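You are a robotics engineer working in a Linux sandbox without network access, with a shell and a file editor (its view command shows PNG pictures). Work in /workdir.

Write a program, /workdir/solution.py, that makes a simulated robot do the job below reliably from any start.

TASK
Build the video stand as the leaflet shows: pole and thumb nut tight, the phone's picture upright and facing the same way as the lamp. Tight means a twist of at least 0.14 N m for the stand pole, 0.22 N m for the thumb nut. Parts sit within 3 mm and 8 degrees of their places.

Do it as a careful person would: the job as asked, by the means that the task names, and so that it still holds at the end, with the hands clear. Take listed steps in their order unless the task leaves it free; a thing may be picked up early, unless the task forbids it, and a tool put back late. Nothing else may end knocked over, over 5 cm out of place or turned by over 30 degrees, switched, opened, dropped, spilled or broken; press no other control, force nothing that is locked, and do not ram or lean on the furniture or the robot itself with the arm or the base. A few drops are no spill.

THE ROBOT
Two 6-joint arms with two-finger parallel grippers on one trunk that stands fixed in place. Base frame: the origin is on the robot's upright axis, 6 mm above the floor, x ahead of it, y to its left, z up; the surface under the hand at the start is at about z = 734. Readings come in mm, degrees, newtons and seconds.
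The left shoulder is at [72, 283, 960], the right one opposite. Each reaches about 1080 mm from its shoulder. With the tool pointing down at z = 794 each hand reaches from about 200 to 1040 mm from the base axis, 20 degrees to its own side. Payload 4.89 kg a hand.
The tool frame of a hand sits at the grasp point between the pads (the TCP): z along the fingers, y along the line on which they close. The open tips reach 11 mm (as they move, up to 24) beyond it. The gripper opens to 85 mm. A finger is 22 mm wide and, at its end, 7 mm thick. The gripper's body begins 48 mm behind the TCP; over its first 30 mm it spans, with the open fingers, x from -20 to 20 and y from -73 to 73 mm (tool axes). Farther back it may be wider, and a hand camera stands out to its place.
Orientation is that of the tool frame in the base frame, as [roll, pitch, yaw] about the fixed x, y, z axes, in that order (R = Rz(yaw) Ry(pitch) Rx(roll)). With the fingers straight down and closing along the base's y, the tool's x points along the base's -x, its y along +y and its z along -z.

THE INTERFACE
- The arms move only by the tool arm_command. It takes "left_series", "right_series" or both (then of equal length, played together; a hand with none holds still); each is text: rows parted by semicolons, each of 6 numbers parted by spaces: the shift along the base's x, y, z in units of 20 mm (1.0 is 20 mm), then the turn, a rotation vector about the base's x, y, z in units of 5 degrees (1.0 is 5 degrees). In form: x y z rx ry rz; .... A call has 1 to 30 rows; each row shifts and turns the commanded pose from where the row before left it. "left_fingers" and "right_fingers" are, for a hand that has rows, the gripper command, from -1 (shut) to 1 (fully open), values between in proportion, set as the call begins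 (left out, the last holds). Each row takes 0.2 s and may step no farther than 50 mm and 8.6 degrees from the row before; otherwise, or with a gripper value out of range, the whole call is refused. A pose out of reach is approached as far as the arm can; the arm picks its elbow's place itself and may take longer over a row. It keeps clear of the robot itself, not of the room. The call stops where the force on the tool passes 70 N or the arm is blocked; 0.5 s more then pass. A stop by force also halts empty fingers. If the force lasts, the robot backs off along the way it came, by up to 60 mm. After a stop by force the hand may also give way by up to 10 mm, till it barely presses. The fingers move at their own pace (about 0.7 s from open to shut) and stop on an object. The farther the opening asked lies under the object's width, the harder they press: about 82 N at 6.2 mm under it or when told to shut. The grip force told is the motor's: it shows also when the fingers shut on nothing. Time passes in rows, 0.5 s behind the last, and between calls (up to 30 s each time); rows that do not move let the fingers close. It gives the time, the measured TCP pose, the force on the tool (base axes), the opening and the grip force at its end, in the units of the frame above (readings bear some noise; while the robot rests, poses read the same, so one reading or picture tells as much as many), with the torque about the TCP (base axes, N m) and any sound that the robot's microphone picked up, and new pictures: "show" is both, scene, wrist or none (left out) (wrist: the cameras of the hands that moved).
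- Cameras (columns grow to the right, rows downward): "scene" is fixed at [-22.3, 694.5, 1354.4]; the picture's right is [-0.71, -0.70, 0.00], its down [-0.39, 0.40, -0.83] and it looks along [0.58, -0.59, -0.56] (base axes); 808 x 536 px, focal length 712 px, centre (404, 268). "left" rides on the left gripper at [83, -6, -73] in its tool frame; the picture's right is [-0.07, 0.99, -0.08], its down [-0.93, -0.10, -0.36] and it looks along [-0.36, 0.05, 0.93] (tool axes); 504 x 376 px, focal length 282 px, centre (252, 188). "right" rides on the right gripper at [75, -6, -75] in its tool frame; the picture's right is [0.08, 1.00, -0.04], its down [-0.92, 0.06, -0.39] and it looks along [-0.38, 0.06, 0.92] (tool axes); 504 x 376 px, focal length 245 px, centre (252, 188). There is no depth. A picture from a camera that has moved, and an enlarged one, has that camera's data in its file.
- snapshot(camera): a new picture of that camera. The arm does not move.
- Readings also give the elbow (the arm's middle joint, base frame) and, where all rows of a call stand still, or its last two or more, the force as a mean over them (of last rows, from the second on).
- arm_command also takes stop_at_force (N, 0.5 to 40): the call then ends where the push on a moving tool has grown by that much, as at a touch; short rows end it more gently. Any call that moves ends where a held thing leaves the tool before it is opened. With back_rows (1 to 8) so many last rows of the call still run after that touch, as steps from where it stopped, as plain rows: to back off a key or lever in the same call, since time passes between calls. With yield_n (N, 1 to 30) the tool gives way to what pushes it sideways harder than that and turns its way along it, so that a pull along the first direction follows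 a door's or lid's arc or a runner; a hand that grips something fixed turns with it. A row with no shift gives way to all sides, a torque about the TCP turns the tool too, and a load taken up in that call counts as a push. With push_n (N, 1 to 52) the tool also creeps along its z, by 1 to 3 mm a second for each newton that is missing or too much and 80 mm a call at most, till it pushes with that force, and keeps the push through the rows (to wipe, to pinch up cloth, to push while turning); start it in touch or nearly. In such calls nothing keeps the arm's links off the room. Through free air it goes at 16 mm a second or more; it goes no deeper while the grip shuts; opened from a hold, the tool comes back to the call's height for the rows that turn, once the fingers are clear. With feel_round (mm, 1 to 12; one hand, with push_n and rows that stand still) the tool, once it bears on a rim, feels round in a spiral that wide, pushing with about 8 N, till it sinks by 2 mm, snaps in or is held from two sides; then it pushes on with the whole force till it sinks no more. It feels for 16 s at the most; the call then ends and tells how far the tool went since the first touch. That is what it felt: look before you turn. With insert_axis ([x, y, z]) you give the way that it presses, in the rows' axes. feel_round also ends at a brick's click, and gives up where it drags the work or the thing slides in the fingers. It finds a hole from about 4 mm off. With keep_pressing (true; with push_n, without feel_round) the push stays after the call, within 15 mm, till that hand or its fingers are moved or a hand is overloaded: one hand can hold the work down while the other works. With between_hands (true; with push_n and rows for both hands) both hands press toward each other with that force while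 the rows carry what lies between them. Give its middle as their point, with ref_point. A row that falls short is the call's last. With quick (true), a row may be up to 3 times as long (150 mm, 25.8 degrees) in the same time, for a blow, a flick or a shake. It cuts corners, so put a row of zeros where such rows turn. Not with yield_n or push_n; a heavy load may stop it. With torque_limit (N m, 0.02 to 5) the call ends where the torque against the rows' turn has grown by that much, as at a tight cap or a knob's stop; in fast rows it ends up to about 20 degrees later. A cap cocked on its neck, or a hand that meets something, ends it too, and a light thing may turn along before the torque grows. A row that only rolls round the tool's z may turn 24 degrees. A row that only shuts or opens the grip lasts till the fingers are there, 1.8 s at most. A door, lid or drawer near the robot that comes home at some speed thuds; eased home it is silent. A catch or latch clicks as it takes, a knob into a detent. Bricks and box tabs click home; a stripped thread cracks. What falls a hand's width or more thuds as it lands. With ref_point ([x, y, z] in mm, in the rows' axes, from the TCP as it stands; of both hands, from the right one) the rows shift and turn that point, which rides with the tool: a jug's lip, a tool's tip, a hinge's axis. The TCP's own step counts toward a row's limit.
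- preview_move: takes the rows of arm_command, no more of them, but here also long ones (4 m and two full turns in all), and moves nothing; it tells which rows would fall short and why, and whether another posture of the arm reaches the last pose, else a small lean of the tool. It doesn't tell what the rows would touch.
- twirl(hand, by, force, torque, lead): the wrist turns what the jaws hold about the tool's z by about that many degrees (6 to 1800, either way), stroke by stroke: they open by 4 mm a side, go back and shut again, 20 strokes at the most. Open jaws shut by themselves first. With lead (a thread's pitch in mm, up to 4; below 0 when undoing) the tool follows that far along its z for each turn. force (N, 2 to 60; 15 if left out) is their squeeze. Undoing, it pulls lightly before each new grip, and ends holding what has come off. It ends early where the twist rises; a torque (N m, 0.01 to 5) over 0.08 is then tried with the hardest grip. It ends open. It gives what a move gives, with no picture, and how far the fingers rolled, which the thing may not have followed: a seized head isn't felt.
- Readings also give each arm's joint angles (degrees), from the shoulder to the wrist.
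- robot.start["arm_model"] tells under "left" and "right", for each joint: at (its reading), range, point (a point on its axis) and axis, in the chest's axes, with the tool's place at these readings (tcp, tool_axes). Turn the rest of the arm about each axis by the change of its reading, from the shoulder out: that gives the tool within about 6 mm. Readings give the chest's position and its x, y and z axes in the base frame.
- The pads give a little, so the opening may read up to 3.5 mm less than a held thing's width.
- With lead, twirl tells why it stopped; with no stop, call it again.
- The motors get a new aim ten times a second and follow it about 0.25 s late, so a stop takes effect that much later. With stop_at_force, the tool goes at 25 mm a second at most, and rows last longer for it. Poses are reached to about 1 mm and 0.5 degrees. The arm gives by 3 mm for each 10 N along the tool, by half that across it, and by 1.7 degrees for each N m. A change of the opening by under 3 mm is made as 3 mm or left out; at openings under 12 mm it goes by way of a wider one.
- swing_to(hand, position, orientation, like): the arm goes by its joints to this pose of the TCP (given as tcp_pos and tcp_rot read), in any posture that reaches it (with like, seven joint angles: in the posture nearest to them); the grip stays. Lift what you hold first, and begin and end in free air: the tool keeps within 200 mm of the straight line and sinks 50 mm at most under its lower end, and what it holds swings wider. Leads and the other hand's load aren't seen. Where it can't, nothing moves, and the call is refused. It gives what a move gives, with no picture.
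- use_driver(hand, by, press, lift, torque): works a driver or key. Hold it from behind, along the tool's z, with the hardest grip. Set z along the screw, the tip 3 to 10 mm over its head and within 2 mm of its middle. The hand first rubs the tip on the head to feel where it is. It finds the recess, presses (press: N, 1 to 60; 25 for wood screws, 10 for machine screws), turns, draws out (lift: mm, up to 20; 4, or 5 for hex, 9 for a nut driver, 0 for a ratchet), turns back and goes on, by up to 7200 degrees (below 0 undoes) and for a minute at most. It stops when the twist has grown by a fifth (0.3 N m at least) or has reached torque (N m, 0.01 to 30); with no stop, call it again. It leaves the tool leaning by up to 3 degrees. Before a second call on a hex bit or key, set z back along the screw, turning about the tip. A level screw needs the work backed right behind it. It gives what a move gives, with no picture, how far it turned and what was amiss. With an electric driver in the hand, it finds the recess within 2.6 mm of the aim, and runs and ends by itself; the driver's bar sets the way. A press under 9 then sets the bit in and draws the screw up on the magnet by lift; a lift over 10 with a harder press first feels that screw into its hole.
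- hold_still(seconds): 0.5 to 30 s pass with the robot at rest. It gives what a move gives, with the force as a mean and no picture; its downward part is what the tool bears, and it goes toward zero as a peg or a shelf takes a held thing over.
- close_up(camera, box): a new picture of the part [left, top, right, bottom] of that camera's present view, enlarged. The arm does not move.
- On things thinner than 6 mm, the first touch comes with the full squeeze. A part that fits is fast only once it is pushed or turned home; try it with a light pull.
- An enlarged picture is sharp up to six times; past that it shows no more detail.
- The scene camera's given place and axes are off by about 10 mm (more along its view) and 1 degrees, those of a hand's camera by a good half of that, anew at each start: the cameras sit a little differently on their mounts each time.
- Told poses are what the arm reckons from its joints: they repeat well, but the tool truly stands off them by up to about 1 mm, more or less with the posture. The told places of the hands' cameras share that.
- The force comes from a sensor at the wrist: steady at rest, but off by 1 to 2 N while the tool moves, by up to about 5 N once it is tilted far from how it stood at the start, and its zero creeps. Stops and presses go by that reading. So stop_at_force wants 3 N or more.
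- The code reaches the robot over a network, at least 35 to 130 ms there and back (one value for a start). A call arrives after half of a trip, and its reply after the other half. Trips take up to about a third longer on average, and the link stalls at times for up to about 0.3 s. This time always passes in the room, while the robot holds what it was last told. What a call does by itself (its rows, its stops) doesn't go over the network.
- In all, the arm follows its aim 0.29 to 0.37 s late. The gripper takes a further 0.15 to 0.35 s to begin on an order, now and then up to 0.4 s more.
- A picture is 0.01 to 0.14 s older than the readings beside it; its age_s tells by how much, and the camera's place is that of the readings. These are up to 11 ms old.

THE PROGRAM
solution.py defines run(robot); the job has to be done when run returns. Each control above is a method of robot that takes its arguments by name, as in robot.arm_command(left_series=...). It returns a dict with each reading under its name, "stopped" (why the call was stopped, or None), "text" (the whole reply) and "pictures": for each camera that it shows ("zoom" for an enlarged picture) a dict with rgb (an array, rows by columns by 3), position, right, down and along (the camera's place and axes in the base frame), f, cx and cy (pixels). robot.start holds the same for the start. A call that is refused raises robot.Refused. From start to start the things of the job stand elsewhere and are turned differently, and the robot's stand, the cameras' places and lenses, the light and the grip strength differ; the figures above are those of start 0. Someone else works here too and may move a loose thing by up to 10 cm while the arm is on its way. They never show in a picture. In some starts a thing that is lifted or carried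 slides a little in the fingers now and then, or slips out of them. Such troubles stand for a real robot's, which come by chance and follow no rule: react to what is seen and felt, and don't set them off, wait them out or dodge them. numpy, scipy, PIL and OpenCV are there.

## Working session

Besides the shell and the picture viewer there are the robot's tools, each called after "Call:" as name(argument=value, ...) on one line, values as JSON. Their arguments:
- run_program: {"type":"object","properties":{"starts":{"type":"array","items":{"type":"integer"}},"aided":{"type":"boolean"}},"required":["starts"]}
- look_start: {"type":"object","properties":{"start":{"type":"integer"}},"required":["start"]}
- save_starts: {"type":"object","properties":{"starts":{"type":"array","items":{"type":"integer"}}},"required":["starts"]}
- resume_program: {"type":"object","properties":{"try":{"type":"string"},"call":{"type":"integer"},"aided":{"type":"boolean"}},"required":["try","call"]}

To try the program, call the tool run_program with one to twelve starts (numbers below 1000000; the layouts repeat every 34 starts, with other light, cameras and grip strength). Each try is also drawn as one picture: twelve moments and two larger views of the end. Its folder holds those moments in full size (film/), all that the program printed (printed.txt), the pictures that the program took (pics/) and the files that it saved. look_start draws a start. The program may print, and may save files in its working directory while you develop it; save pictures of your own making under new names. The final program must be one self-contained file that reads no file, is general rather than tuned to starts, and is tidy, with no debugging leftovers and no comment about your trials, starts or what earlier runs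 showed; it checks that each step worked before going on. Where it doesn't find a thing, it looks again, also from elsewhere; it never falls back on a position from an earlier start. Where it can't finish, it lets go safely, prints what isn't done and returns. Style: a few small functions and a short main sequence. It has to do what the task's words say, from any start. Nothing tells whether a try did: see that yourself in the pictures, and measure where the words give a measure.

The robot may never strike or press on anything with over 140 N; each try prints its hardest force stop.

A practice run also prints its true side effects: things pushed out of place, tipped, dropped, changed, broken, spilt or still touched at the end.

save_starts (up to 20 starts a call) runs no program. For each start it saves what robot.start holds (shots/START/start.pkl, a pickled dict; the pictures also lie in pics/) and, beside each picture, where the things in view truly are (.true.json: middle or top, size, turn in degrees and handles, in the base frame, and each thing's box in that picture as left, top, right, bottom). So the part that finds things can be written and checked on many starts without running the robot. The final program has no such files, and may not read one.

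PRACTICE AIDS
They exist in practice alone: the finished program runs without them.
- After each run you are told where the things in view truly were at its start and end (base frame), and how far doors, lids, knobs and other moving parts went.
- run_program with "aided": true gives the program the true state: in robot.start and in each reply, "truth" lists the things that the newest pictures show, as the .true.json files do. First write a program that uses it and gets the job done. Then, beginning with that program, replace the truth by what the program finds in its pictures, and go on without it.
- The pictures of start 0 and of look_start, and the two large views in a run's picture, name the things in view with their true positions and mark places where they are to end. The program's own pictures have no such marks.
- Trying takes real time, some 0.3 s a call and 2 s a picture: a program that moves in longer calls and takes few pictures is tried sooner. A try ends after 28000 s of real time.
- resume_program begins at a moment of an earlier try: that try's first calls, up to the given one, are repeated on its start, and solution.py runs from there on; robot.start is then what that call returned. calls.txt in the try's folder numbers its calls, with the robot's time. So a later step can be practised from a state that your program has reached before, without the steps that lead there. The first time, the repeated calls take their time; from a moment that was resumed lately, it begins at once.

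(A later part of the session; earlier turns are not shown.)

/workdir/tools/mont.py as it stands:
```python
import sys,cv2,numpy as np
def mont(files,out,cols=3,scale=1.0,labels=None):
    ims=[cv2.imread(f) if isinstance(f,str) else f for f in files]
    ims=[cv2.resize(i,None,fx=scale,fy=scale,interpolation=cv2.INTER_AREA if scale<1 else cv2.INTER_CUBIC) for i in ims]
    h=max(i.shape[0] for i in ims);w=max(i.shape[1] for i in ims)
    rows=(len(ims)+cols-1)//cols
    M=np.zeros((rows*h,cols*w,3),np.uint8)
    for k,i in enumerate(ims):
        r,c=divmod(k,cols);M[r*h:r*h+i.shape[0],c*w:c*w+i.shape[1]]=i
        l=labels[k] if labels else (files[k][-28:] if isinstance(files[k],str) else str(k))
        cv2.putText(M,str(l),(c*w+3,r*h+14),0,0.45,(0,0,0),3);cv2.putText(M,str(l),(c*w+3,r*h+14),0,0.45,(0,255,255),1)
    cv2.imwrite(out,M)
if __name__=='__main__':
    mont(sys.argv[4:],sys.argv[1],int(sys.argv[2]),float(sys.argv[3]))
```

```bash
cd /workdir; cat src/h_handle.py src/i_main.py
```

```text
# ---------------------------------------------------------------- handling the parts

HOVER = 26          # how far over its seat's rim a part is measured; it may have slid down in the fingers
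TOUCH = 4           # the force at which a lowered part counts as resting
SNUG = 0.08         # the twist, in N m, that tells that a thread is run down
PITCH = 1.25
WRIST_END = 155     # how far the wrist may roll


def let_go(arm, distance=APPROACH):
    arm.load = None
    arm.fingers(wide_enough(arm.opening))
    arm.move(arm.aim @ pose(-Z * distance), step=10)


def skim(arm, gap):
    """Feels a little way down for what lies under the finger tips, and stays that far above it."""
    arm.move(pose(-Z * (gap + 8)) @ arm.aim, step=1, stop_at_force=TOUCH)
    arm.move(pose(Z * gap) @ arm.tool)


def close_on(part, plan):
    arm = plan.arm
    lost = LOST in str(arm.fingers(plan.width - plan.grip.squeeze))
    if lost or part.kind is not WINDSCREEN and not max(plan.width - 4.5, 1) < arm.opening < plan.width + 2:
        let_go(arm)
        raise Setback(f"the fingers missed the {part.name}")
    arm.take(part, plan.hold)


def still_there(bench, arm, part):
    seen, view = replace(part), bench.close_view(arm, part.middle, 2 * part.shape.radius + 30)
    score, = fit([[seen]], [view], bench.things(), (3, 2, 1.5), level=[seen])
    return score > 0.7 * LIKELY and norm(view.project(seen.middle) - view.project(part.middle)) * view.grain < 4


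def grasp(bench, part, plan):
    """Takes hold of the part after a last look; where that has misled before, the guarded approach has to tell."""
    arm, tool = plan.arm, part.pose @ inv(plan.hold)
    bench.set_fingers(arm, plan.opening)
    bench.go(arm, tool @ pose(-Z * APPROACH))
    if norm(part.middle - part.doubted) > 3 and not still_there(bench, arm, part):
        part.doubted = part.middle
        raise Setback(f"the {part.name} is no longer where it was")
    arm.reach(tool @ pose(-Z * (APPROACH - 6)))
    arm.move(arm.aim @ pose(Z * (APPROACH - 6)), stop_at_force=8)
    if not arm.near(tool):
        arm.move(tool @ pose(-Z * APPROACH))
        raise Setback(f"the fingers met something beside the {part.name}")
    if plan.grip.flush:
        skim(arm, 0.2 + (tip_reach(arm.opening) - tip_reach(plan.width)) * tool[2, 2])
        plan.hold = inv(arm.tool) @ part.pose
    close_on(part, plan)


def pick_up(bench, part, plan):
    bench.park(bench.other(plan.arm))
    part.misses += 1
    grasp(bench, part, plan)
    on_stand = bench.height(part.pose[:3, 3]) > 50
    way_out = part.pose[:3, 2] if angle_between(part.pose[:3, 2], Z) < (35 if on_stand else 11.5) else Z
    plan.arm.move(pose(way_out * max(25, part.kind.depth + 8)) @ plan.arm.aim, step=5, stop_at_force=8)
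    part.misses = 0


def hover(bench, arm, target, depth):
    """Brings the held part over the target, and the other hand's camera to where it sees it from another side."""
    part = arm.load
    bench.go(arm, pose(Z * (depth + HOVER)) @ target @ inv(arm.hold))
    low = part.shape.cloud[(part.shape.cloud[:, 2] < 11) & (np.abs(part.shape.cloud[:, 0]) < 40)]
    for share in 0.55, 0.35, 0.15:
        if go_and_see(bench, bench.other(arm), put(part.frame, thinned(low, 60)), [arm.eye], (68, 55), 270, share):
            break


def measure(bench, arm, *groups):
    """Measures how the part sits in the hand, and the groups of things under it, with both hands' cameras.

    The part may have slid or swung between the pads, but it can't lean towards one of them. Gives the views.
    """
    part, others = arm.load, bench.things()
    views = [bench.close_view(each, part.pose[:3, 3] - HOVER / 2 * Z, 1.2 * part.shape.radius + 75) for each in bench.arms]
    downhill, locked = unit(arm.tool[:3, 1] * arm.tool[2, 1] - Z), np.cross(arm.tool[:3, 1], part.pose[:3, 2])
    taken = arm.tool @ arm.first_hold

    def worth(guess):
        score, = fit([[guess]], views, others, ROUNDS[1:], locked=locked)
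        return score - (norm((guess.pose - taken)[:3, 3]) + angle_between(guess.pose[:3, 2], taken[:3, 2])) / 500
    seen = max([replace(part)] + [replace(part, pose=pose(downhill * slide) @ taken) for slide in range(0, 25, 6)], key=worth)
    if min(fit([[seen], *groups], views, others, ROUNDS[1:] + (1, 1), level=bench.parts, locked=locked)) < 0.7 * LIKELY:
        raise Setback(f"the {part.name} and its place don't look as they should")
    part.pose, arm.hold = seen.pose, inv(arm.tool) @ seen.pose
    return views


def lower(arm, target, depth):
    """Lowers the held part straight onto the target; gives how far above that it came to rest."""
    above = pose(Z * (depth + 4)) @ target @ inv(arm.hold)
    arm.reach(above, step=5, stop_at_force=2 * TOUCH)
    if arm.near(above):
        arm.move(pose(-Z * (depth + 7)) @ arm.aim, step=1.5, stop_at_force=TOUCH)
    return (arm.load.pose - target)[2, 3]


def set_down(bench, arm, target):
    part = arm.load
    hover(bench, arm, target, 10)
    with suppress(Setback):
        measure(bench, arm)
    lower(arm, target, 10)
    let_go(arm)
    part.pose = target


def shove(bench, part, arm, tool, shift):
    bench.park(bench.other(arm))
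    bench.set_fingers(arm, 0)
    bench.go(arm, tool @ pose(-Z * APPROACH))
    if not arm.move(tool, stop_at_force=8):
        if part.kind is DIFFUSER:
            skim(arm, 0.8)
        arm.move(pose(shift) @ arm.aim, step=5, stop_at_force=8)
        part.pose = pose((arm.tool - tool)[:3, 3] * (1, 1, 0) - 5 * unit(shift)) @ part.pose
        arm.move(tool, step=20)
    arm.move(tool @ pose(-Z * APPROACH), step=10)
    arm.barred.append(arm.aim)
    part.misses = 0


def hand_over(bench, part, first, second):
    pick_up(bench, part, first)
    bench.go(first.arm, first.target @ inv(first.hold))
    bench.set_fingers(second.arm, second.opening)
    bench.go(second.arm, part.pose @ inv(second.hold) @ pose(-Z * 2 * APPROACH))
    measure(bench, first.arm)
    grasp(bench, part, second)
    let_go(first.arm, 2 * APPROACH)


def catch_thread(bench, arm, slack):
    """Presses the held part onto its thread and turns it about its own axis.

    Tells whether a light pull is then held back, or loads the hand beyond the slack force that it felt in free air.
    """
    def clockwise(angle):
        return [turned(arm.aim, -Z * turn, arm.load.middle) for turn in np.linspace(0, angle, int(abs(angle)) // 8 + 2)]
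    bench.park(bench.other(arm))
    arm.follow(clockwise(min(0, WRIST_END - 180 - arm.roll)))
    arm.follow(clockwise(180), push_n=6, torque_limit=SNUG)
    arm.ease()
    rest = arm.aim
    arm.move(pose(Z * 4.5) @ rest, step=1)
    if caught := arm.force[2] < slack - 2.5 or (arm.tool - rest)[2, 3] < 1:
        arm.move(rest, step=1)
    return caught


def insert(bench, plan):
    """Puts the held part into its seat and lets go, or starts it on its thread; gives the plan back.

    Where the part lands on the rim, it is measured again and tried a little to the sides; the round holder, whose turn
    shows only at its peg, is tried a little turned instead.
    """
    arm, part = plan.arm, plan.arm.load
    depth = part.kind.depth * part.size
    on_parent, across = inv(part.parent.pose) @ plan.target, 1.3 * plan.hold[1, :3]
    shifts = [pose(shift) for shift in (0 * Z, 0 * Z, np.cross(across, Z), np.cross(Z, across), across, -across)]
    for nudge in [pose(turn=Z * turn) for turn in (0, 5, -5, 0, 10, -10)] if part.kind is HOLDER else shifts:
        hover(bench, arm, part.parent.pose @ on_parent, depth)
        views = measure(bench, arm, bench.stand(part.parent))
        if not part.kind.torque and 0 < likeness([part.parent], views, bench.things()) < LIKELY / 2:
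            raise Setback(f"the {part.parent.name} is no longer where it was")
        above, slack = arm.aim, arm.force[2]
        short = lower(arm, part.parent.pose @ on_parent @ nudge, depth)
        if short < 2.5 and not part.kind.torque:
            let_go(arm)
            return plan
        if short < depth + 2 and part.kind.torque and catch_thread(bench, arm, slack):
            return plan
        arm.move(pose(Z * (above - arm.aim)[2, 3]) @ arm.aim, step=8)
    raise Setback(f"the {part.name} did not go in")


def press_home(bench, part):
    """Pushes the part down onto its seat with the tips of the shut fingers."""
    top = part.seats()[0][:3, 3] + Z * (part.shape.corners[:, 2].max() * part.size + tip_reach(0))
    space, tools = Space(bench, bench.things(part)), [pose(top, Z * yaw) @ pose(turn=X * 180) for yaw in range(0, 360, 30)]
    arm, tool = min(product(bench.arms, tools), key=lambda way: strain(space, way[0], hand_shape(0), way[1], APPROACH))
    bench.set_fingers(arm, 0)
    bench.go(arm, pose(Z * APPROACH) @ tool)
    arm.move(pose(-Z * 5) @ tool, step=1.5, stop_at_force=TOUCH)
    arm.move(pose(Z * APPROACH) @ tool, step=10)


def on_axis(arm, part):
    """The tool's pose, turned as it is, for a deep grip on the part at the end of its thread."""
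    grip = part.kind.grips[0]
    level = (grip.point[2] - grip.depths[0]) * part.size + tip_reach(grip.width * part.size)
    return pose(part.seats()[0][:3, 3] + Z * level, Z * heading(arm.tool)) @ pose(turn=X * 180)


def run_down(bench, arm):
    """Spins the part between the fingers down its thread; tells whether it came to a stop."""
    for _ in range(4):
        if arm.read(bench.robot.twirl(hand=arm.side, by=1800, force=30, torque=SNUG, lead=PITCH))["stopped"]:
            return arm.opening > arm.grip
    return False


def tighten(part, plan, torque, push):
    """Grips hard and turns on in small steps, pressing so that the foot stays put; tells whether that torque was felt.

    It gives up once the fingers have slid so far down that they might rub on something else.
    """
    arm, level = plan.arm, on_axis(plan.arm, part)[2, 3]
    arm.move(pose(Z * (level + 2 - arm.tool[2, 3])) @ arm.aim @ pose(turn=Z * min(0, WRIST_END - 80 - arm.roll)))
    slack = arm.moment[2]
    close_on(part, plan)
    for _ in range(36):
        arm.follow([arm.aim @ pose(turn=Z * (2 if part.kind is NUT else 1))] * 2, push_n=push)
        tight, sunk = arm.moment[2] - slack > torque, arm.tool[2, 3] < level - 2.5
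        if tight or sunk:
            break
    arm.ease()
    arm.load = None
    return tight and not sunk


def screw_tight(bench, part, plan):
    """Sets the hand true to the thread, runs the part down, tightens it and lets go; tells whether it got tight."""
    arm, tight = plan.arm, False
    bench.park(bench.other(arm))
    let_go(arm, 0)
    arm.reach(pose(Z * (part.pose - part.seats()[0])[2, 3]) @ on_axis(arm, part))
    for margin, push in (2.2, 18), (2, 26), (1.65, 16), (1.5, 28), (1.25, 22):
        if not run_down(bench, arm) or (tight := tighten(part, plan, margin * part.kind.torque, push)):
            break
    let_go(arm)
    return tight


def sits(bench, part, views):
    """Whether the views show the part in a seat; if so, it counts as fitted."""
    score, _ = fit([[part], bench.stand(part.parent)], views, bench.things(), ROUNDS[2:] + (1,), level=[part.parent])
    seat = min(part.seats(), key=lambda seat: norm(turn_between(seat, part.pose)))
    part.fitted = score > 0.7 * LIKELY and alike(part.pose, seat, 2.5, 30) and angle_between(part.pose[:3, 2], Z) < 6
    if part.fitted:
        part.pose = seat if part.kind is BAR else part.seats()[0]
    return part.fitted
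# ---------------------------------------------------------------- the job

def neighbours(bench, part, within):
    """The loose parts near this one, the nearest first."""
    gaps = {thing: thing.shape.gap(put(inv(thing.frame) @ part.frame, part.shape.cloud)).min()
            for thing in bench.things(bench.board, bench.leaflet, part) if not thing.fitted}
    return sorted((thing for thing in gaps if gaps[thing] < within), key=gaps.get)


def move_away(bench, part, upright=False):
    """Sets the part down at a roomy place; tells whether there was a way."""
    locate(bench, part)
    if plan := moving_plan(bench, part, np.eye(4) if upright else part.pose):
        pick_up(bench, part, plan)
        set_down(bench, plan.arm, plan.target)
    return bool(plan)


def rearrange(bench, part, seats):
    """Lays the part down so that it can be taken better; if it can't be taken at all, moves a near neighbour or shoves it."""
    if part.pose[2, 2] < -0.8:
        plan = first_of(moving_plan(bench, part, pose(turn=axis * 90)) for axis in (X, -X, Y, -Y))
    else:
        plan = first_of(staging_plan(bench, part, seats, attitude) for attitude in (np.eye(4), part.pose))
    if not plan or Space(bench, bench.things(part)).beside(hand_shape(plan.opening), part.pose @ inv(plan.hold)) < 3:
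        plan = moving_plan(bench, part, part.pose) or plan
    if plan:
        pick_up(bench, part, plan)
        set_down(bench, plan.arm, plan.target)
    elif not any(move_away(bench, thing) for thing in neighbours(bench, part, 70)):
        if not (way := shoving_plan(bench, part)):
            raise Setback(f"no grip on the {part.name} is within reach")
        shove(bench, part, *way)


def clear_foot(bench):
    """Moves the loose parts away that lie so near the foot that the bar would shut them in."""
    foot, _, bar, *_ = bench.parts
    for thing in neighbours(bench, foot, 22):
        if thing is not bar:
            move_away(bench, thing)


def fetch(bench, part):
    """Gets the part into a hand so that it can be fitted, laying it better first where needed, and gives that plan."""
    if part.misses > 1 and abs(part.pose[2, 2]) < 0.7 and (way := shoving_plan(bench, part)):
        shove(bench, part, *way)
        locate(bench, part)
    for _ in range(4):
        seats = roomiest(bench, part) if part.kind is BAR else part.seats()
        if plan := direct_plan(bench, part, seats):
            pick_up(bench, part, plan)
            return plan
        if (part.kind.symmetry > 90 or part.pose[2, 2] < -0.5) and (relay := relay_plans(bench, part, seats)):
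            hand_over(bench, part, *relay)
            return relay[1]
        rearrange(bench, part, seats)
        locate(bench, part)
    raise Setback(f"the {part.name} can't be taken the way it has to go in")


def put_aside(bench):
    """Lays down what the hands still hold, upright or as it lay; at worst right under where it is."""
    for arm in filter(lambda arm: arm.busy, bench.arms):
        part, space = arm.load, Space(bench, bench.things(arm.load))
        tools = [place @ inv(arm.hold) for attitude in (np.eye(4), arm.source) for place in free_places(bench, part, attitude)]
        for tool in sorted(tools, key=lambda tool: lean(tool) / 10 + strain(space, arm, arm.hand, tool, 25))[:4]:
            with suppress(Setback):
                set_down(bench, arm, tool @ arm.hold)
            if not arm.busy:
                break
        else:
            arm.move(pose(-Z * bench.height(arm.tool[:3, 3])) @ arm.aim, step=5, stop_at_force=TOUCH)
            let_go(arm)


def regrip(bench, part):
    """Takes hold of a part that is partly in its seat already, and gives the plan for that."""
    seat = part.seats()[0]
    part.pose = pose(part.middle - replace(part, pose=seat).middle) @ seat
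    if not (plan := direct_plan(bench, part, [seat])):
        raise Setback(f"no grip on the {part.name} is within reach")
    grasp(bench, part, plan)
    return plan


def draw_down(bench, part):
    """Takes a soft part that sits askew by its sides and draws it onto its seat."""
    arm = regrip(bench, part).arm
    arm.move(pose(-Z * 3) @ part.seats()[0] @ inv(arm.hold), step=1.5, stop_at_force=TOUCH)
    let_go(arm)


def over_seat(part):
    offset = min((part.middle - replace(part, pose=seat).middle for seat in part.seats()), key=norm)
    return norm(offset[:2]) < 7 and abs(offset[2]) < part.kind.depth + 2


def inspect(bench, part):
    """Whether the part sits in its place, wherever the work on it has pushed the stand."""
    locate_stand(bench)
    part.pose = part.seats()[0]
    return sits(bench, part, close_views(bench, part))


def fit_part(bench, part):
    """One try at fitting the part, from wherever it is; tells whether it worked. What clings to its seat is never lifted."""
    views = locate(bench, part)
    begun = over_seat(part)
    if part.kind.torque:
        plan = regrip(bench, part) if begun else insert(bench, fetch(bench, part))
        return screw_tight(bench, part, plan) and inspect(bench, part)
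    if begun and sits(bench, part, views):
        return True
    if part.kind is not WINDSCREEN:
        insert(bench, fetch(bench, part))
        return sits(bench, part, [bench.close_view(arm, part.middle, 2 * part.shape.radius + 40) for arm in bench.arms])
    if begun:
        draw_down(bench, part)
    else:
        insert(bench, fetch(bench, part))
    press_home(bench, part)
    return inspect(bench, part)


def lowest_askew(bench, part):
    """The lowest of the parts that have left their seats, from this one down to the bar, or None."""
    if part.kind in (FOOT, POLE, BAR) or inspect(bench, part):
        return None
    return lowest_askew(bench, part.parent) or part


def take_down(bench, part):
    for _ in range(3):
        with suppress(Setback):
            put_aside(bench)
            if move_away(bench, part, upright=True):
                return
    raise Setback(f"the {part.name} can't be taken off")


def mend(bench, top):
    """Makes sure that the part still sits in its place; what has been knocked askew is taken apart and fitted anew."""
    built = [part for part in bench.parts if part.fitted]
    if lowest := lowest_askew(bench, top):
        print(f"The {lowest.name} has left its place.")
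        tower = [lowest]
        for part in built:
            tower += [part] if part.parent in tower else []
        locate_tower(bench, tower)
        for part in tower[:0:-1]:
            take_down(bench, part)
        for part in tower:
            install(bench, part)


def install(bench, part):
    """Fits the part, or makes sure that it still sits in its place."""
    part.fitted = False
    for arm in bench.arms:
        arm.barred.clear()
    for _ in range(10):
        try:
            if any(arm.busy for arm in bench.arms):
                put_aside(bench)
                mend(bench, part.parent)
            locate_stand(bench)
            if part.kind is BAR:
                clear_foot(bench)
            if fit_part(bench, part):
                return print(f"The {part.name} is in its place.")
            print(f"Trying again: the {part.name} is not fast in its place.")
        except (Setback, bench.robot.Refused) as setback:
            if part.pose is None or not part.parent.fitted:
                raise
            print(f"Trying again: {setback}.")
    raise Setback(f"the {part.name} could not be fitted")


def run(robot):
    bench = Bench(robot)
    topmost = [part for part in bench.parts if not part.kind.torque and all(other.parent is not part for other in bench.parts)]
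    try:
        survey(bench)
        for part in bench.parts[1:] + topmost:
            install(bench, part)
        print("The video stand is built.")
    except Exception as trouble:
        print(f"Stopped: {trouble}. Not fitted:", ", ".join(part.name for part in bench.parts if not part.fitted))
        with suppress(Setback):
            put_aside(bench)
    for arm in 2 * bench.arms:
        bench.park(arm)
```

```bash
cd /workdir; cat tools/lg.sh; cat dev/trace.py; cat dev/stress.py; cat dev/hooks.py; cat dev/off.py
```

```text
#!/bin/bash
# lg.sh RUNDIR from to [pattern to keep among fit lines]
grep -v "STATE\| pull \|sweep" /workdir/runs/$1/printed.txt | awk -v a=$2 -v z=$3 -v k="${4:-NONE}" '{ if (match($0,/\|c[0-9]+\]/)) n=substr($0,RSTART+2,RLENGTH-3)+0; if (n>=a && n<=z && ($0 !~ / fit / || $0 ~ k)) print }' | sed 's/^\[ *[0-9]*| *[0-9]*|//; s/ F \[.*open/ open/; s/  */ /g; s/\.0\b//g' | cut -c1-130
import traceback
BENCH = []; TIGHT = []
def traced(name, before=None, after=None):
    f = globals()[name]
    def g(*a, **k):
        if before: before(*a, **k)
        r = f(*a, **k)
        if after: after(r, *a, **k)
        return r
    globals()[name] = g
def short(part): return part.name.replace(' ', '_').replace("'", '')
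def aided(): return bool(Spy.truth)
traced('survey', lambda b: BENCH.append(b), lambda r, b: (log('surveyed; missing', [p.name for p in b.parts if p.pose is None], 'k %.3f' % b.board.size), save_state(b, 'survey')))
traced('install', lambda b, p: (log('=====', p.name), save_state(b, short(p) + '_again' * bool(p.fitted))))
traced('grasp', lambda b, p, plan: (log('grasp', p.name, plan.arm.side, 'cost %.1f w %.1f lean %.0f/%.0f' % (plan.cost, plan.width, lean(p.pose @ inv(plan.hold)), lean(plan.target @ inv(plan.hold))), 'err', error_of(p) if aided() else '')),
       lambda r, b, p, plan: feel(plan.arm, '   held', p.pose @ inv(plan.hold)))
traced('lower', None, lambda r, arm, target, depth: feel(arm, '   lowered %.1f' % r, target @ inv(arm.hold)))
def _ti(r, part, plan, torque, push):
    b = BENCH[0]; feel(plan.arm, '   tighten %s %.2f push %d roll %.0f' % (r, torque, push, plan.arm.roll), on_axis(plan.arm, part))
    log('   Mz', ' '.join(MZ)); MZ.clear()
    if not r: EVENTS.append(f'c{Spy.n} loose')
    if aided(): truly(b, *b.parts[:4]); TIGHT.append([(true_of(b.parts[i]) or {}).get('yaw') for i in (0, 1, 3)])
def _t0(part, plan, *a):
    MZ.clear(); feel(plan.arm, '   snug roll %.0f' % plan.arm.roll, on_axis(plan.arm, part))
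    if aided(): truly(BENCH[0], *BENCH[0].parts[:4])
traced('tighten', _t0, _ti)
MZ = []; _follow = Arm.follow
def _fo(arm, poses, opening=None, **o):
    r = _follow(arm, poses, opening, **o)
    if 'push_n' in o: MZ.append('%d' % round(100 * arm.moment[2]))
    return r
Arm.follow = _fo
traced('set_down', lambda b, arm, t: log('set_down', arm.load.name, t[:3, 3], 'tilt %.0f' % angle_between(t[:3, 2], Z)))
traced('shove', lambda b, p, arm, tool, shift: (EVENTS.append(f'c{Spy.n} shove'), log('shove', p.name, arm.side, 'lean %.0f' % lean(tool), shift, error_of(p) if aided() else '')), lambda r, b, p, *a: aided() and report(b, p))
traced('hand_over', lambda b, p, *a: log('hand_over', p.name))
traced('sweep', lambda b, bearings: log('sweep', bearings))
traced('sight', None, lambda r, b, t, least: log('   sight', t.name, len(r), 'views', 'LOST' if t.pose is None else error_of(t) if aided() else t.middle))
def verdict(b):
    for c in ('scene', 'left', 'right'): b.robot.snapshot(camera=c)
    T = {p.name: true_of(p) if p.pose is not None else None for p in b.parts}; out = []; bad = []
    def frame(p):
        t = T[p.name]; sym = p.kind.symmetry; own = heading(p.pose)
        yaw = own if sym == ROUND else own + (t['yaw'] - own + sym / 2) % sym - sym / 2 if p.kind is not LAMP else t['yaw'] - 90 * round((t['yaw'] - own) / 90)
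        return pose(t['centre'], Z * yaw) @ pose(-p.shape.middle * p.size)
    for p in b.parts[1:]:
        if not T[p.name] or not T[p.parent.name]: bad.append(p.name + '?'); continue
        d = put(inv(frame(p.parent)), frame(p)[:3, 3]) - np.multiply(p.seat, p.size); tilt = T[p.name].get('tilt') or 0
        out += ['%s %.1f/%d' % (p.name[-5:], norm(d), tilt)] * bool(norm(d) > 1.9 or tilt > 2)
        if norm(d) > 2.6 or tilt > 6: bad.append(p.name)
    for p in b.parts[8], b.parts[13]:
        if T[p.name] and T['cross bar']:
            d = (T[p.name]['yaw'] - T['cross bar']['yaw'] + 180) % 360 - 180; out.append('yaw %d' % d)
            if abs(d) > 5: bad.append(p.name + ' yaw')
    out.append('turns %s' % [T[n] and T[n].get('yaw') for n in ('stand foot', 'stand pole', 'thumb nut')] + ' were %s' % TIGHT[-1:])
    log('VERDICT', 'OK' if not bad else f'BAD {bad}', '|', ' '.join(out))
def guarded(body, robot):
    try: body(robot)
    except Exception: traceback.print_exc(file=sys.stdout); EVENTS.insert(0, 'CRASH')
    print('-' * 1800)
    if BENCH and aided(): verdict(BENCH[0])
    print('EVENTS', ' '.join(EVENTS)[:600])
_print = print; EVENTS = []
def print(*a, **k):
    if a and str(a[0]).startswith(('Trying', 'Stopped')): EVENTS.append(f'c{Spy.n} ' + a[0].replace('Trying again: ', ''))
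    _print(*a, **k)
_run = run
def run(robot): guarded(_run, Spy(robot))
def resume_with(robot, path):
    global Bench, survey
    robot = Spy(robot); b = load_state(robot, path); BENCH.append(b)
    _install = install; Bench = lambda r: b; survey = lambda b: None
    done = [p for p in b.parts if p.fitted]; globals()['install'] = lambda b, p: done.remove(p) if p in done else _install(b, p)
    if b.parts[1].fitted:
        _ls = locate_stand
        def once(b): globals()['locate_stand'] = _ls
        globals()['locate_stand'] = once
    guarded(_run, robot)
traced('press_home', lambda b, p: aided() and truly(b, p.parent, p), lambda r, b, p: aided() and truly(b, p.parent, p))
_move = Arm.move
def _mo(arm, goal, step=45, **o):
    r = _move(arm, goal, step, **o)
    if step == 1: feel(arm, '     pull', goal)
    if sys._getframe(1).f_code.co_name == 'press_home' and o:
        feel(arm, '      press %s' % bool(r), goal); BENCH[0].robot.snapshot(camera=BENCH[0].other(arm).side); aided() and truly(BENCH[0], BENCH[0].parts[9], BENCH[0].parts[12])
    return r
Arm.move = _mo

def _ct(r, b, arm, slack):
    part = arm.load; feel(arm, '   caught %s rise %.1f roll %.0f' % (bool(r), (part.pose - part.seats()[0])[2, 3], arm.roll), on_axis(arm, part)); aided() and truly(b, part.parent, part)
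    r or EVENTS.append(f'c{Spy.n} uncaught')
traced('catch_thread', lambda b, arm, slack: log('   start roll %.0f lean %.1f slack %.1f' % (arm.roll, lean(arm.tool), slack)), _ct)
traced('locate_tower', lambda b, t: save_state(b, 'tower'), lambda r, b, t: aided() and report(b, *t))
traced('take_down', lambda b, p: (EVENTS.append(f'c{Spy.n} take_down'), save_state(b, 'down_' + short(p))), lambda r, b, p: aided() and truly(b, p, p.parent, p.parent.parent))
# dev only: drops parts on purpose, to practise the recovery
DROPS = {}; _follow2 = Arm.follow; _pick = pick_up; ARMED = {}; _inst = install; STARTED = [0]
def _seed(b):
    rng = np.random.default_rng(int(abs(b.arms[0].mount[:3, 3] @ (1000, 100, 10))) + SALT)
    for p in b.parts[1:]:
        if rng.random() < CHANCE: DROPS[p.name] = (0, int(rng.integers(4, 7))) if rng.random() < 0.35 else (1, int(rng.choice([2, 3, 3, 4, 4, 5, 6, 9])))
traced('survey', _seed)
def _armed(r, b, p, plan):
    if p.name in DROPS and sys._getframe(2).f_code.co_name == 'pick_up': ARMED[plan.arm.side] = list(DROPS.pop(p.name))
traced('grasp', None, _armed)
def _fd(arm, poses, opening=None, **o):
    a = ARMED.get(arm.side)
    if a and not arm.load: del ARMED[arm.side]
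    elif a and a[0] > 0: a[0] -= 1
    elif a:
        del ARMED[arm.side]; k = max(1, min(a[1], len(poses) - 1)); part, w = arm.load, arm.opening
        _follow2(arm, poses[:k], **o); _follow2(arm, poses[k:k + 1] or poses[-1:], min(w + 8, OPEN)); log('DROP', part.name, 'from %.0f' % BENCH[0].height(part.middle))
        arm.load = None; _follow2(arm, [arm.aim], max(w - 8, 0)); truly(BENCH[0], part)
        raise Setback(f"dropped {part.name[-5:]}")
    return _follow2(arm, poses, opening, **o)
Arm.follow = _fd
def _limit(*a):
    if Spy.n - STARTED[0] > 650: raise KeyError('enough')
traced('fit_part', _limit)
def install(b, p):
    if sys._getframe(1).f_code.co_name == 'mend': return _inst(b, p)
    if not p.parent.fitted or p.fitted or getattr(p, 'given_up', 0): return
    STARTED[0] = Spy.n
    try: _inst(b, p)
    except (Setback, KeyError) as e:
        EVENTS.insert(0, f'FAILED {p.name}: {e}'); log('FAILED', e); p.given_up = 1; save_state(b, 'failed_' + short(p))
        with suppress(Setback): put_aside(b)
SALT, CHANCE = 0, 0.55
# ================================================================ dev hooks
import time, pickle, os, sys, json
np.set_printoptions(precision=1, suppress=True, linewidth=220)
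T0 = time.time()
def log(*a): print(f"[{time.time()-T0:5.0f}|{time.process_time():4.0f}|c{Spy.n}]", *a, flush=True)
class Spy:
    n = 0; truth = {}; last = None
    def __init__(s, robot):
        s._r = robot; s.Refused = robot.Refused; s.start = dict(robot.start); s.note(robot.start)
    def note(s, r):
        ts = r.get('truth') or []
        for name in {t['name'] for t in ts}:
            new = [t for t in ts if t['name'] == name]
            if name == 'riser' and len(new) == 1:
                old = Spy.truth.get(name, [])
                old = sorted(old, key=lambda t: -norm(np.subtract(t['centre'], new[0]['centre'])))[:1]
                new += [t for t in old if norm(np.subtract(t['centre'], new[0]['centre'])) > 15]
            Spy.truth[name] = new
    def __getattr__(s, name):
        def call(**kw):
            r = getattr(s._r, name)(**kw); Spy.n += 1; s.note(r); Spy.last = r if 'left_moment' in r else Spy.last
            if name not in ('close_up', 'snapshot'):
                extra = [l for l in r['text'].split('\n') if l and not l.startswith(('t:', 'left_', 'right_', 'chest', 'left joints allow', 'right joints allow', 'truth')) and 'stops so far' not in l]
                extra = [l.replace('the force on the tool changed by as much as was asked', 'touch').replace("; the commanded pose now lies on the row's line, as far along as the tool got", '') for l in extra]
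                if extra and not (len(extra) == 1 and extra[0].endswith('touch')): log('   <', name, [k for k in kw if 'series' not in k], ' | '.join(extra)[:400])
            return r
        return call
def pack(views):
    return [dict(side=v.arm.side, told=v.told, focal=v.focal, centre=v.centre, grain=v.grain, white=v.arm.white, mount_error=v.arm.mount_error,
                 png=cv2.imencode('.png', v.image)[1], hands=[(OPENING.get(id(s), 85), f) for s, f in v.hands]) for v in views]
OPENING = {}
_hand_shape = hand_shape
def hand_shape(*o):
    s = _hand_shape(*o); OPENING[id(s)] = o[0]; return s
def slim(start):
    st = dict(start); st['pictures'] = {k: dict(v, rgb=None) for k, v in start['pictures'].items()}; return st
def overlay(view, things, others=(), zoom=1, colour=(0, 255, 255)):
    im = cv2.resize(view.image[..., ::-1], None, fx=zoom, fy=zoom, interpolation=cv2.INTER_CUBIC)
    for t in things:
        if t.pose is None or not view.covers(t): continue
        pts = put(t.frame, t.shape.seen_edges(put(inv(t.frame), view.eye), 900)[0])
        pts = pts[view.shows(pts, [o for o in others if o.name != t.name])]
        for u in ((view.project(pts) + .5) * zoom - .5).round().astype(int): im[u[1], u[0]] = colour
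    return im
def true_of(thing, truth=None):
    name = 'riser' if 'riser' in thing.name else {'leaflet': 'video stand leaflet', 'work board': 'beige work board'}.get(thing.name, thing.name)
    ts = (truth or Spy.truth).get(name)
    return min(ts, key=lambda t: norm(t['centre'] - thing.middle)) if ts else None
def error_of(thing, truth=None):
    t = true_of(thing, truth)
    if t is None: return None
    d = thing.middle - t['centre']; sym = thing.kind.symmetry; tilt = angle_between(thing.pose[:3, 2], Z)
    dy = 0 if sym == ROUND or t.get('tilt', 0) > 10 else (heading(thing.pose) - t['yaw'] + sym / 2) % sym - sym / 2
    return np.r_[d, dy, tilt - t.get('tilt', 0)]
def save_state(bench, tag):
    d = dict(call=Spy.n, start=slim(bench.robot.start), things=[(t.pose, t.size, t.fitted) for t in (bench.board, bench.leaflet, *bench.parts)],
             arms=[dict({k: v for k, v in vars(a).items() if k not in ('robot', 'load')}, load=a.load and bench.parts.index(a.load)) for a in bench.arms])
    pickle.dump(d, open(f'state_{tag}.pkl', 'wb')); log('STATE', tag)
def load_state(robot, path):
    d = pickle.load(open(path, 'rb')); robot.start = d['start']; bench = Bench(robot); Spy.n = d['call']
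    for t, v in zip((bench.board, bench.leaflet, *bench.parts), d['things']): t.pose, t.size, t.fitted = v
    for a, v in zip(bench.arms, d['arms']): vars(a).update(v); a.load = None if v['load'] is None else bench.parts[v['load']]
    return bench
def report(bench, *things):
    bench.robot.snapshot(camera='scene')
    for t in things: log('   err', t.name, error_of(t), 'tilt %.1f' % angle_between(t.pose[:3, 2], Z), (true_of(t) or {}).get('foot_top_z'))
def feel(arm, tag, goal=None):
    r = Spy.last; h = arm.side
    log(tag, 'd', (arm.tool - goal)[:3, 3] if goal is not None else arm.tool[:3, 3], 'F', r[h + '_wrist_force'], 'M', r[h + '_moment'], 'open', r[h + '_opening'], r[h + '_grip_force'])
_fit = fit; SHOT = [0]
def fit(groups, views, others, reaches, *a, **k):
    before = [g[0].pose.copy() for g in groups]; r = _fit(groups, views, others, reaches, *a, **k); who = sys._getframe(1).f_code.co_name
    if who not in ('settled', 'calibrate', 'survey', '<module>') and views and os.environ.get('OFFLINE') is None:
        log('   fit', who, *[f"{g[0].name} {s:.2f} moved {(g[0].pose - b)[:3, 3]} {turn_between(b, g[0].pose)}" for g, s, b in zip(groups, r, before)])
        things = [t for g in groups for t in g]
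        cv2.imwrite(f'ov_{Spy.n:04d}_{who}.jpg', np.hstack([overlay(v, things, others, 1.5) for v in views]), [1, 92])
        pickle.dump(dict(views=pack(views), things=[(t.name, t.pose, t.size) for t in things], others=[(t.name, t.pose, t.size) for t in others]), open(f'fit_{Spy.n:04d}_{who}.pkl', 'wb'))
    return r
def truly(bench, *things):
    bench.robot.snapshot(camera='scene')
    log('   TRUE', *[f"{t.name[-6:]} {u['centre']} y{u.get('yaw')} t{u.get('tilt')} {u.get('foot_top_z', u.get('top_z'))};" for t in things for u in [true_of(t)] if u])
import os; os.environ["OFFLINE"]="1"
import sys,glob; sys.path[:0]=['/workdir/dev','/workdir/tools']
import core
from core import *
from mont import mont
from types import SimpleNamespace as NS
def unpack(b,packed):
    out=[]
    for p in packed:
        arm=b.arms[p['side']=='right']; arm.white=np.ones(3); arm.mount_error=p['mount_error']
        t=p['told']
        v=View(arm,dict(right=t[:3,0],down=t[:3,1],along=t[:3,2],position=t[:3,3],f=p['focal'],cx=p['centre'][0]+.5,cy=p['centre'][1]+.5),cv2.imdecode(p['png'],1),p['grain']*p['focal'],[(hand_shape(o),f) for o,f in p['hands']])
        out.append(v)
    return out
def survey_of(s):
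    f=sorted(glob.glob(f'/workdir/runs/*_start{s}/survey.pkl'))[-1]
    d=pickle.load(open(f,'rb')); b=Bench(NS(start=d['start'])); b.board.pose,b.board.size=d['board']
    return b,unpack(b,d['views']),d['truth']
def calibrated(s):
    b,views,truth=survey_of(s); calibrate(b,views); return b,views,truth
HAVE=sorted({int(f.split('start')[1].split('/')[0]) for f in glob.glob('/workdir/runs/01[1-9]_*/survey.pkl')+glob.glob('/workdir/runs/0[2-9]?_*/survey.pkl')+glob.glob('/workdir/runs/[1-9]??_*/survey.pkl')})
def crops(b,views,p,n=5,r=40,zoom=3):
    out=[]
    for v in sorted([v for v in views if v.shows(p[None],[])[0]],key=lambda v:norm(v.eye-p)/v.focal)[:n]:
        im=overlay(v,b.things(),b.things(),zoom); u=v.project(p)*zoom
        out.append(cv2.getRectSubPix(im,(2*r*zoom,2*r*zoom),(float(u[0]),float(u[1]))))
    return out+[np.zeros((8,8,3),np.uint8)]*(n-len(out))
def measured(f):
    d=pickle.load(open(f,'rb')); t=d['things']; run=f.rsplit('/',1)[0]
    st=pickle.load(open(sorted(glob.glob(run+'/state_*.pkl'))[0],'rb')); b=Bench(NS(start=st['start']))
    by={x.name:x for x in (b.board,b.leaflet,*b.parts)}
    for n,p,s in d['others']+t: by[n].pose,by[n].size=p,s
    views=unpack(b,d['views']); part=by[t[0][0]]; group=[by[x[0]] for x in t[1:]]
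    i=int(np.argmin([norm(h[1][:3,3]-part.middle) for h in views[0].hands]))
    return b,views,part,group,views[0].hands[i][1],i
def from_pics(run,state,a,z):
    """views rebuilt from the run's pictures a..z: list of (number, view, wide)"""
    b=load_state(NS(Refused=KeyboardInterrupt),f'/workdir/runs/{run}/state_{state}.pkl'); P=[]
    for f in glob.glob(f'/workdir/runs/{run}/pics/*_zoom.png'):
        n=int(f.split('/')[-1].split('_')[0])
        if a<=n<=z: P.append(dict(json.load(open(f[:-3]+'json')),n=n,file=f))
    P.sort(key=lambda p:p['n']); out=[]
    def rgb(p): return cv2.imread(p['file'])[...,::-1]
    while P:
        p=P[0]; wide=len(P)>3 and norm(np.subtract(P[3]['position'],p['position']))<1
        arm=min(b.arms,key=lambda a:abs(p['f']/2-a.focal)) if wide else b.arms[int(p['position'][1]<-50)]
        hands=[(hand_shape(85),camera_pose(p)@inv(arm.mount))]
        if wide:
            im=joined(*(joined(rgb(u),rgb(l)).swapaxes(0,1) for u,l in (P[:2],P[2:4]))).swapaxes(0,1)
            out.append((p['n'],View(arm,p,im,1.5*arm.focal,hands),True)); P=P[4:]
        else: out.append((p['n'],View(arm,p,rgb(p),220,hands),False)); P=P[1:]
    return b,out
def pics_of(run,n,k=2):
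    """numbers of the first and last of the k pictures that end with call n"""
    calls=[int(l.split()[0]) for l in open(f'/workdir/runs/{run}/calls.txt') if 'close_up' in l]
    nums=sorted(int(f.split('/')[-1].split('_')[0]) for f in glob.glob(f'/workdir/runs/{run}/pics/*_zoom.png'))
    i=calls.index(n)-len(calls); return nums[i-k+1],nums[i]
```

```bash
cd /workdir; ls runs/071_start27 runs/071_start12 runs/071_start18 | head -120; wc -l runs/071_start*/printed.txt
```

```text
runs/071_start12:
calls.txt
film
film.png
fit_0080_still_there.pkl
fit_0092_measure.pkl
fit_0092_worth.pkl
fit_0109_still_there.pkl
fit_0121_measure.pkl
fit_0121_worth.pkl
fit_0169_sits.pkl
fit_0185_still_there.pkl
fit_0195_measure.pkl
fit_0195_worth.pkl
fit_0204_sits.pkl
fit_0212_locate_bar.pkl
fit_0222_still_there.pkl
fit_0232_measure.pkl
fit_0232_worth.pkl
fit_0267_locate_bar.pkl
fit_0273_sits.pkl
fit_0279_locate_bar.pkl
fit_0289_still_there.pkl
fit_0306_locate_bar.pkl
fit_0362_still_there.pkl
fit_0375_measure.pkl
fit_0375_worth.pkl
fit_0386_measure.pkl
fit_0386_worth.pkl
fit_0393_sits.pkl
fit_0401_locate_bar.pkl
fit_0413_still_there.pkl
fit_0431_locate_bar.pkl
fit_0495_still_there.pkl
fit_0511_locate_bar.pkl
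fit_0525_still_there.pkl
fit_0540_measure.pkl
fit_0540_worth.pkl
fit_0552_measure.pkl
fit_0552_worth.pkl
fit_0564_measure.pkl
fit_0564_worth.pkl
fit_0576_measure.pkl
fit_0576_worth.pkl
fit_0585_sits.pkl
fit_0591_locate_bar.pkl
fit_0602_still_there.pkl
fit_0620_locate_bar.pkl
fit_0675_still_there.pkl
fit_0689_measure.pkl
fit_0689_worth.pkl
fit_0692_still_there.pkl
fit_0708_measure.pkl
fit_0708_worth.pkl
fit_0715_sits.pkl
fit_0722_locate_bar.pkl
fit_0734_still_there.pkl
fit_0744_measure.pkl
fit_0744_worth.pkl
fit_0753_sits.pkl
fit_0760_locate_bar.pkl
fit_0770_still_there.pkl
fit_0785_locate_bar.pkl
fit_0795_still_there.pkl
fit_0809_measure.pkl
fit_0809_worth.pkl
fit_0821_measure.pkl
fit_0821_worth.pkl
fit_0830_sits.pkl
fit_0838_locate_bar.pkl
fit_0849_still_there.pkl
fit_0867_locate_bar.pkl
fit_0925_still_there.pkl
fit_0938_measure.pkl
fit_0938_worth.pkl
fit_0947_sits.pkl
fit_0954_locate_bar.pkl
fit_1012_still_there.pkl
fit_1028_locate_bar.pkl
fit_1040_still_there.pkl
fit_1057_locate_bar.pkl
fit_1093_still_there.pkl
fit_1108_locate_bar.pkl
fit_1126_still_there.pkl
fit_1139_measure.pkl
fit_1139_worth.pkl
fit_1162_still_there.pkl
fit_1175_measure.pkl
fit_1175_worth.pkl
fit_1231_locate_bar.pkl
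fit_1249_still_there.pkl
fit_1265_locate_bar.pkl
fit_1352_locate_bar.pkl
fit_1438_locate_bar.pkl
fit_1531_locate_bar.pkl
fit_1618_locate_bar.pkl
fit_1624_locate_bar.pkl
fit_1634_still_there.pkl
fit_1647_measure.pkl
fit_1647_worth.pkl
fit_1656_sits.pkl
fit_1664_locate_bar.pkl
fit_1677_still_there.pkl
fit_1694_locate_bar.pkl
fit_1706_still_there.pkl
fit_1719_measure.pkl
fit_1719_worth.pkl
fit_1743_locate_bar.pkl
fit_1751_sits.pkl
fit_1758_locate_bar.pkl
fit_1818_still_there.pkl
fit_1831_measure.pkl
fit_1831_worth.pkl
fit_1839_sits.pkl
ov_0080_still_there.jpg
ov_0092_measure.jpg
ov_0092_worth.jpg
ov_0109_still_there.jpg
ov_0121_measure.jpg
ov_0121_worth.jpg
   496 runs/071_start11/printed.txt
   534 runs/071_start12/printed.txt
   369 runs/071_start18/printed.txt
   305 runs/071_start27/printed.txt
   434 runs/071_start7/printed.txt
  2138 total
```

```bash
cd /workdir; tools/lg.sh 071_start12 950 1625 | cut -c1-125
```

```text
c962] sight amber diffuser 2 views LOST
c1008] sight amber diffuser 2 views [-0.8 -0.5 0.8 0. 0.4]
c1008] grasp amber diffuser right cost 7.3 w 54.9 lean 16/16 err [-0.8 -0.5 0.8 0. 0.4]
Trying again: the fingers missed the amber diffuser.
c1036] sight amber diffuser 2 views [-0.7 -0.3 0.9 0. 0.4]
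c1036] grasp amber diffuser right cost 7.3 w 54.9 lean 16/16 err [-0.7 -0.3 0.9 0. 0.4]
Trying again: the fingers missed the amber diffuser.
c1065] sight amber diffuser 2 views [-0.6 -0.4 0.6 0. 0.4]
c1065] shove amber diffuser left lean 0 [-8.5 28.8 0. ] [-0.6 -0.4 0.6 0. 0.4]
c1076] err amber diffuser [-8. 1.7 0.6 0. -0.6] tilt 74.4 [755, 771]
c1083] sight amber diffuser 2 views [-1. 0.1 0.3 0. -0.6]
c1089] sight lamp battery 2 views [-0.3 0.4 0.2 -1.4 0. ]
c1089] grasp lamp battery right cost 1.1 w 34.1 lean 0/0 err [-0.3 0.4 0.2 -1.4 0. ]
c1096] held d [-0.2 -0. -0.4] open 34.8 64.1
c1098] DROP lamp battery from 52
c1100] TRUE attery [601, -119, 783] y-56 t0 [755, 811];
Trying again: dropped ttery.
c1116] sight amber diffuser 2 views [-1. 0.2 -0. 0. -0.6]
c1122] sight lamp battery 2 views [-0.6 0.3 0.1 -0.6 0.3]
c1122] grasp lamp battery right cost 1 w 34.1 lean 0/0 err [-0.6 0.3 0.1 -0.6 0.3]
c1132] held d [-0.5 -0.1 0.2] open 34.8 63.4
c1133] set_down lamp battery [629.1 -39.9 754.4] tilt 0
c1142] lowered 1.1 d [0.1 0.8 1.1] open 34.8 63
c1151] sight amber diffuser 2 views [-1. 0.1 0.3 0. -0.6]
c1157] sight lamp battery 2 views [-1. 0.2 0.4 0.2 0.3]
c1158] grasp lamp battery left cost 0.5 w 34.1 lean 0/0 err [-1. 0.2 0.4 0.2 0.3]
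c1168] held d [-0.2 0.8 0.1] open 34.8 64.9
c1169] set_down lamp battery [500.6 194.8 754.1] tilt 0
c1179] lowered 1.9 d [-0.2 -0.3 1.9] open 34.8 65.1
c1187] sight amber diffuser 2 views [-1. 0.1 0.1 0. -0.6]
c1187] shove amber diffuser left lean 0 [10. 28.3 0. ] [-1. 0.1 0.1 0. -0.6]
c1199] err amber diffuser [ -1.6 -1.4 1.1 0. -12.6] tilt 74.4 [755, 769]
c1206] sight amber diffuser 2 views [-0.5 0.3 0.1 0. -0.1]
c1206] shove amber diffuser left lean 60 [60. -1.6 0. ] [-0.5 0.3 0.1 0. -0.1]
c1217] err amber diffuser [10.1 -0.2 6.1 0. -3.1] tilt 86.9 [755, 758]
c1223] sight amber diffuser 2 views [-0.5 0.7 0.7 0. -0.4]
Trying again: the amber diffuser can't be taken the way it has to go in.
c1238] sight amber diffuser 2 views [-0.4 0.8 0.4 0. -0.4]
c1244] sight demo phone 2 views [-1. 0.8 -0.9 -0.5 0. ]
c1244] grasp demo phone right cost 0.6 w 8.1 lean 0/0 err [-1. 0.8 -0.9 -0.5 0. ]
c1254] held d [ 0.6 0.4 -0.5] open 8.5 37.8
c1255] set_down demo phone [456.9 -16.5 754. ] tilt 0
c1257] < arm_command ['right_fingers'] heard: thud
c1257] DROP demo phone from 205
c1259] TRUE phone [599, -230, 786] y110 t0 [755, 817];
Trying again: dropped phone.
c1275] sight amber diffuser 2 views [-0.4 -0.1 0.3 0. -0.4]
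c1275] shove amber diffuser left lean 0 [-17. 24.7 0. ] [-0.4 -0.1 0.3 0. -0.4]
c1286] err amber diffuser [-13.7 18. 0.3 0. -0.4] tilt 89.6 [755, 758]
c1293] sight amber diffuser 2 views [-1.5 -0.6 0.9 0. -1.1]
c1293] shove amber diffuser left lean 0 [-17. 24.7 0. ] [-1.5 -0.6 0.9 0. -1.1]
c1303] err amber diffuser [-8. -0.5 0.9 0. -1.1] tilt 88.9 [755, 758]
c1310] sight amber diffuser 2 views [-0.8 -0.5 0.9 0. -1.1]
c1310] shove amber diffuser left lean 0 [-24.7 -17. 0. ] [-0.8 -0.5 0.9 0. -1.1]
c1320] err amber diffuser [-17.6 -12.7 0.9 0. -1.1] tilt 88.9 [755, 758]
c1327] sight amber diffuser 2 views [-0.5 0.5 0.8 0. -1.1]
c1327] shove amber diffuser left lean 0 [-28.8 -8.5 0. ] [-0.5 0.5 0.8 0. -1.1]
c1337] err amber diffuser [-21.4 -6. 0.8 0. -1.1] tilt 88.9 [755, 758]
c1344] sight amber diffuser 2 views [-1. 0.1 0.7 0. -0.9]
Trying again: the amber diffuser can't be taken the way it has to go in.
c1359] sight amber diffuser 2 views [-0.9 0.1 0.5 0. -0.9]
c1359] shove amber diffuser right lean 60 [ 28.3 -10. 0. ] [-0.9 0.1 0.5 0. -0.9]
c1369] err amber diffuser [ 7.3 -4.5 0.5 0. -0.9] tilt 89.1 [755, 758]
c1377] sight amber diffuser 2 views [-0.7 -0.6 0.3 0. -0.9]
c1377] shove amber diffuser left lean 0 [-28.8 -8.5 0. ] [-0.7 -0.6 0.3 0. -0.9]
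c1389] err amber diffuser [-20.4 -6.2 0.3 0. -0.9] tilt 89.1 [755, 758]
c1396] sight amber diffuser 2 views [-1.2 -0.5 0.8 0. -0.9]
c1396] shove amber diffuser left lean 0 [-28.3 10. 0. ] [-1.2 -0.5 0.8 0. -0.9]
c1406] err amber diffuser [-19.2 3.2 0.8 0. -0.9] tilt 89.1 [755, 758]
c1413] sight amber diffuser 2 views [-1.5 0.1 0.6 0. -0.7]
c1413] shove amber diffuser left lean 25 [-24.7 -17. 0. ] [-1.5 0.1 0.6 0. -0.7]
c1423] err amber diffuser [-8.7 -6. 0.6 0. -0.7] tilt 89.3 [755, 758]
c1430] sight amber diffuser 2 views [-0.7 -0.2 0.2 0. -0.7]
Trying again: the amber diffuser can't be taken the way it has to go in.
c1445] sight amber diffuser 2 views [-0.7 0.1 0.1 0. -0.7]
c1445] shove amber diffuser left lean 25 [-24.7 -17. 0. ] [-0.7 0.1 0.1 0. -0.7]
c1456] err amber diffuser [-4.2 -3.2 0.1 0. -0.7] tilt 89.3 [755, 758]
c1464] sight amber diffuser 2 views [-0.4 -0.6 0.2 0. -0.7]
c1464] shove amber diffuser left lean 25 [-24.7 -17. 0. ] [-0.4 -0.6 0.2 0. -0.7]
c1475] err amber diffuser [-17.9 -12.2 0.2 0. -0.7] tilt 89.3 [755, 758]
c1482] sight amber diffuser 2 views [-0.6 -0.3 0.7 0. -0.3]
c1482] shove amber diffuser left lean 45 [-24.7 -17. 0. ] [-0.6 -0.3 0.7 0. -0.3]
c1492] err amber diffuser [-6.6 -5.2 0.7 0. -0.3] tilt 89.7 [755, 758]
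c1499] sight amber diffuser 2 views [-0.7 0.2 0.7 0. -0.3]
c1499] shove amber diffuser right lean 60 [ 23.8 -18.3 0. ] [-0.7 0.2 0.7 0. -0.3]
c1509] err amber diffuser [ 4.7 -4.9 0.7 0. -0.3] tilt 89.7 [755, 758]
c1522] sight amber diffuser 2 views [-0.5 -0.2 0.4 0. -0.3]
Trying again: the amber diffuser can't be taken the way it has to go in.
c1540] sight amber diffuser 2 views [-0.4 -0.3 0.3 0. -0.3]
c1540] shove amber diffuser left lean 0 [-28.8 -8.5 0. ] [-0.4 -0.3 0.3 0. -0.3]
c1551] err amber diffuser [-13.5 -10. 0.3 0. -0.3] tilt 89.7 [755, 758]
c1558] sight amber diffuser 2 views [-0.6 -0.5 0.8 0. -0.3]
c1558] shove amber diffuser left lean 25 [-24.7 -17. 0. ] [-0.6 -0.5 0.8 0. -0.3]
c1568] err amber diffuser [-11.7 -7.5 0.8 0. -0.3] tilt 89.7 [755, 758]
c1575] sight amber diffuser 2 views [-1.3 0.4 0.8 0. -0.2]
c1575] shove amber diffuser right lean 25 [-24.7 -17. 0. ] [-1.3 0.4 0.8 0. -0.2]
c1585] err amber diffuser [-17.9 -11.7 0.8 0. -0.2] tilt 89.8 [755, 758]
c1593] sight amber diffuser 2 views [-0.1 -0.1 0.3 0. -0.2]
c1593] shove amber diffuser left lean 25 [-24.7 -17. 0. ] [-0.1 -0.1 0.3 0. -0.2]
c1603] err amber diffuser [-10.8 -7. 0.3 0. -0.2] tilt 89.8 [755, 758]
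c1610] sight amber diffuser 2 views [-0.5 -0.3 0.4 0. -0.6]
Trying again: the amber diffuser can't be taken the way it has to go in.
c1618] FAILED 'enough'
c1618] ===== lamp battery
```

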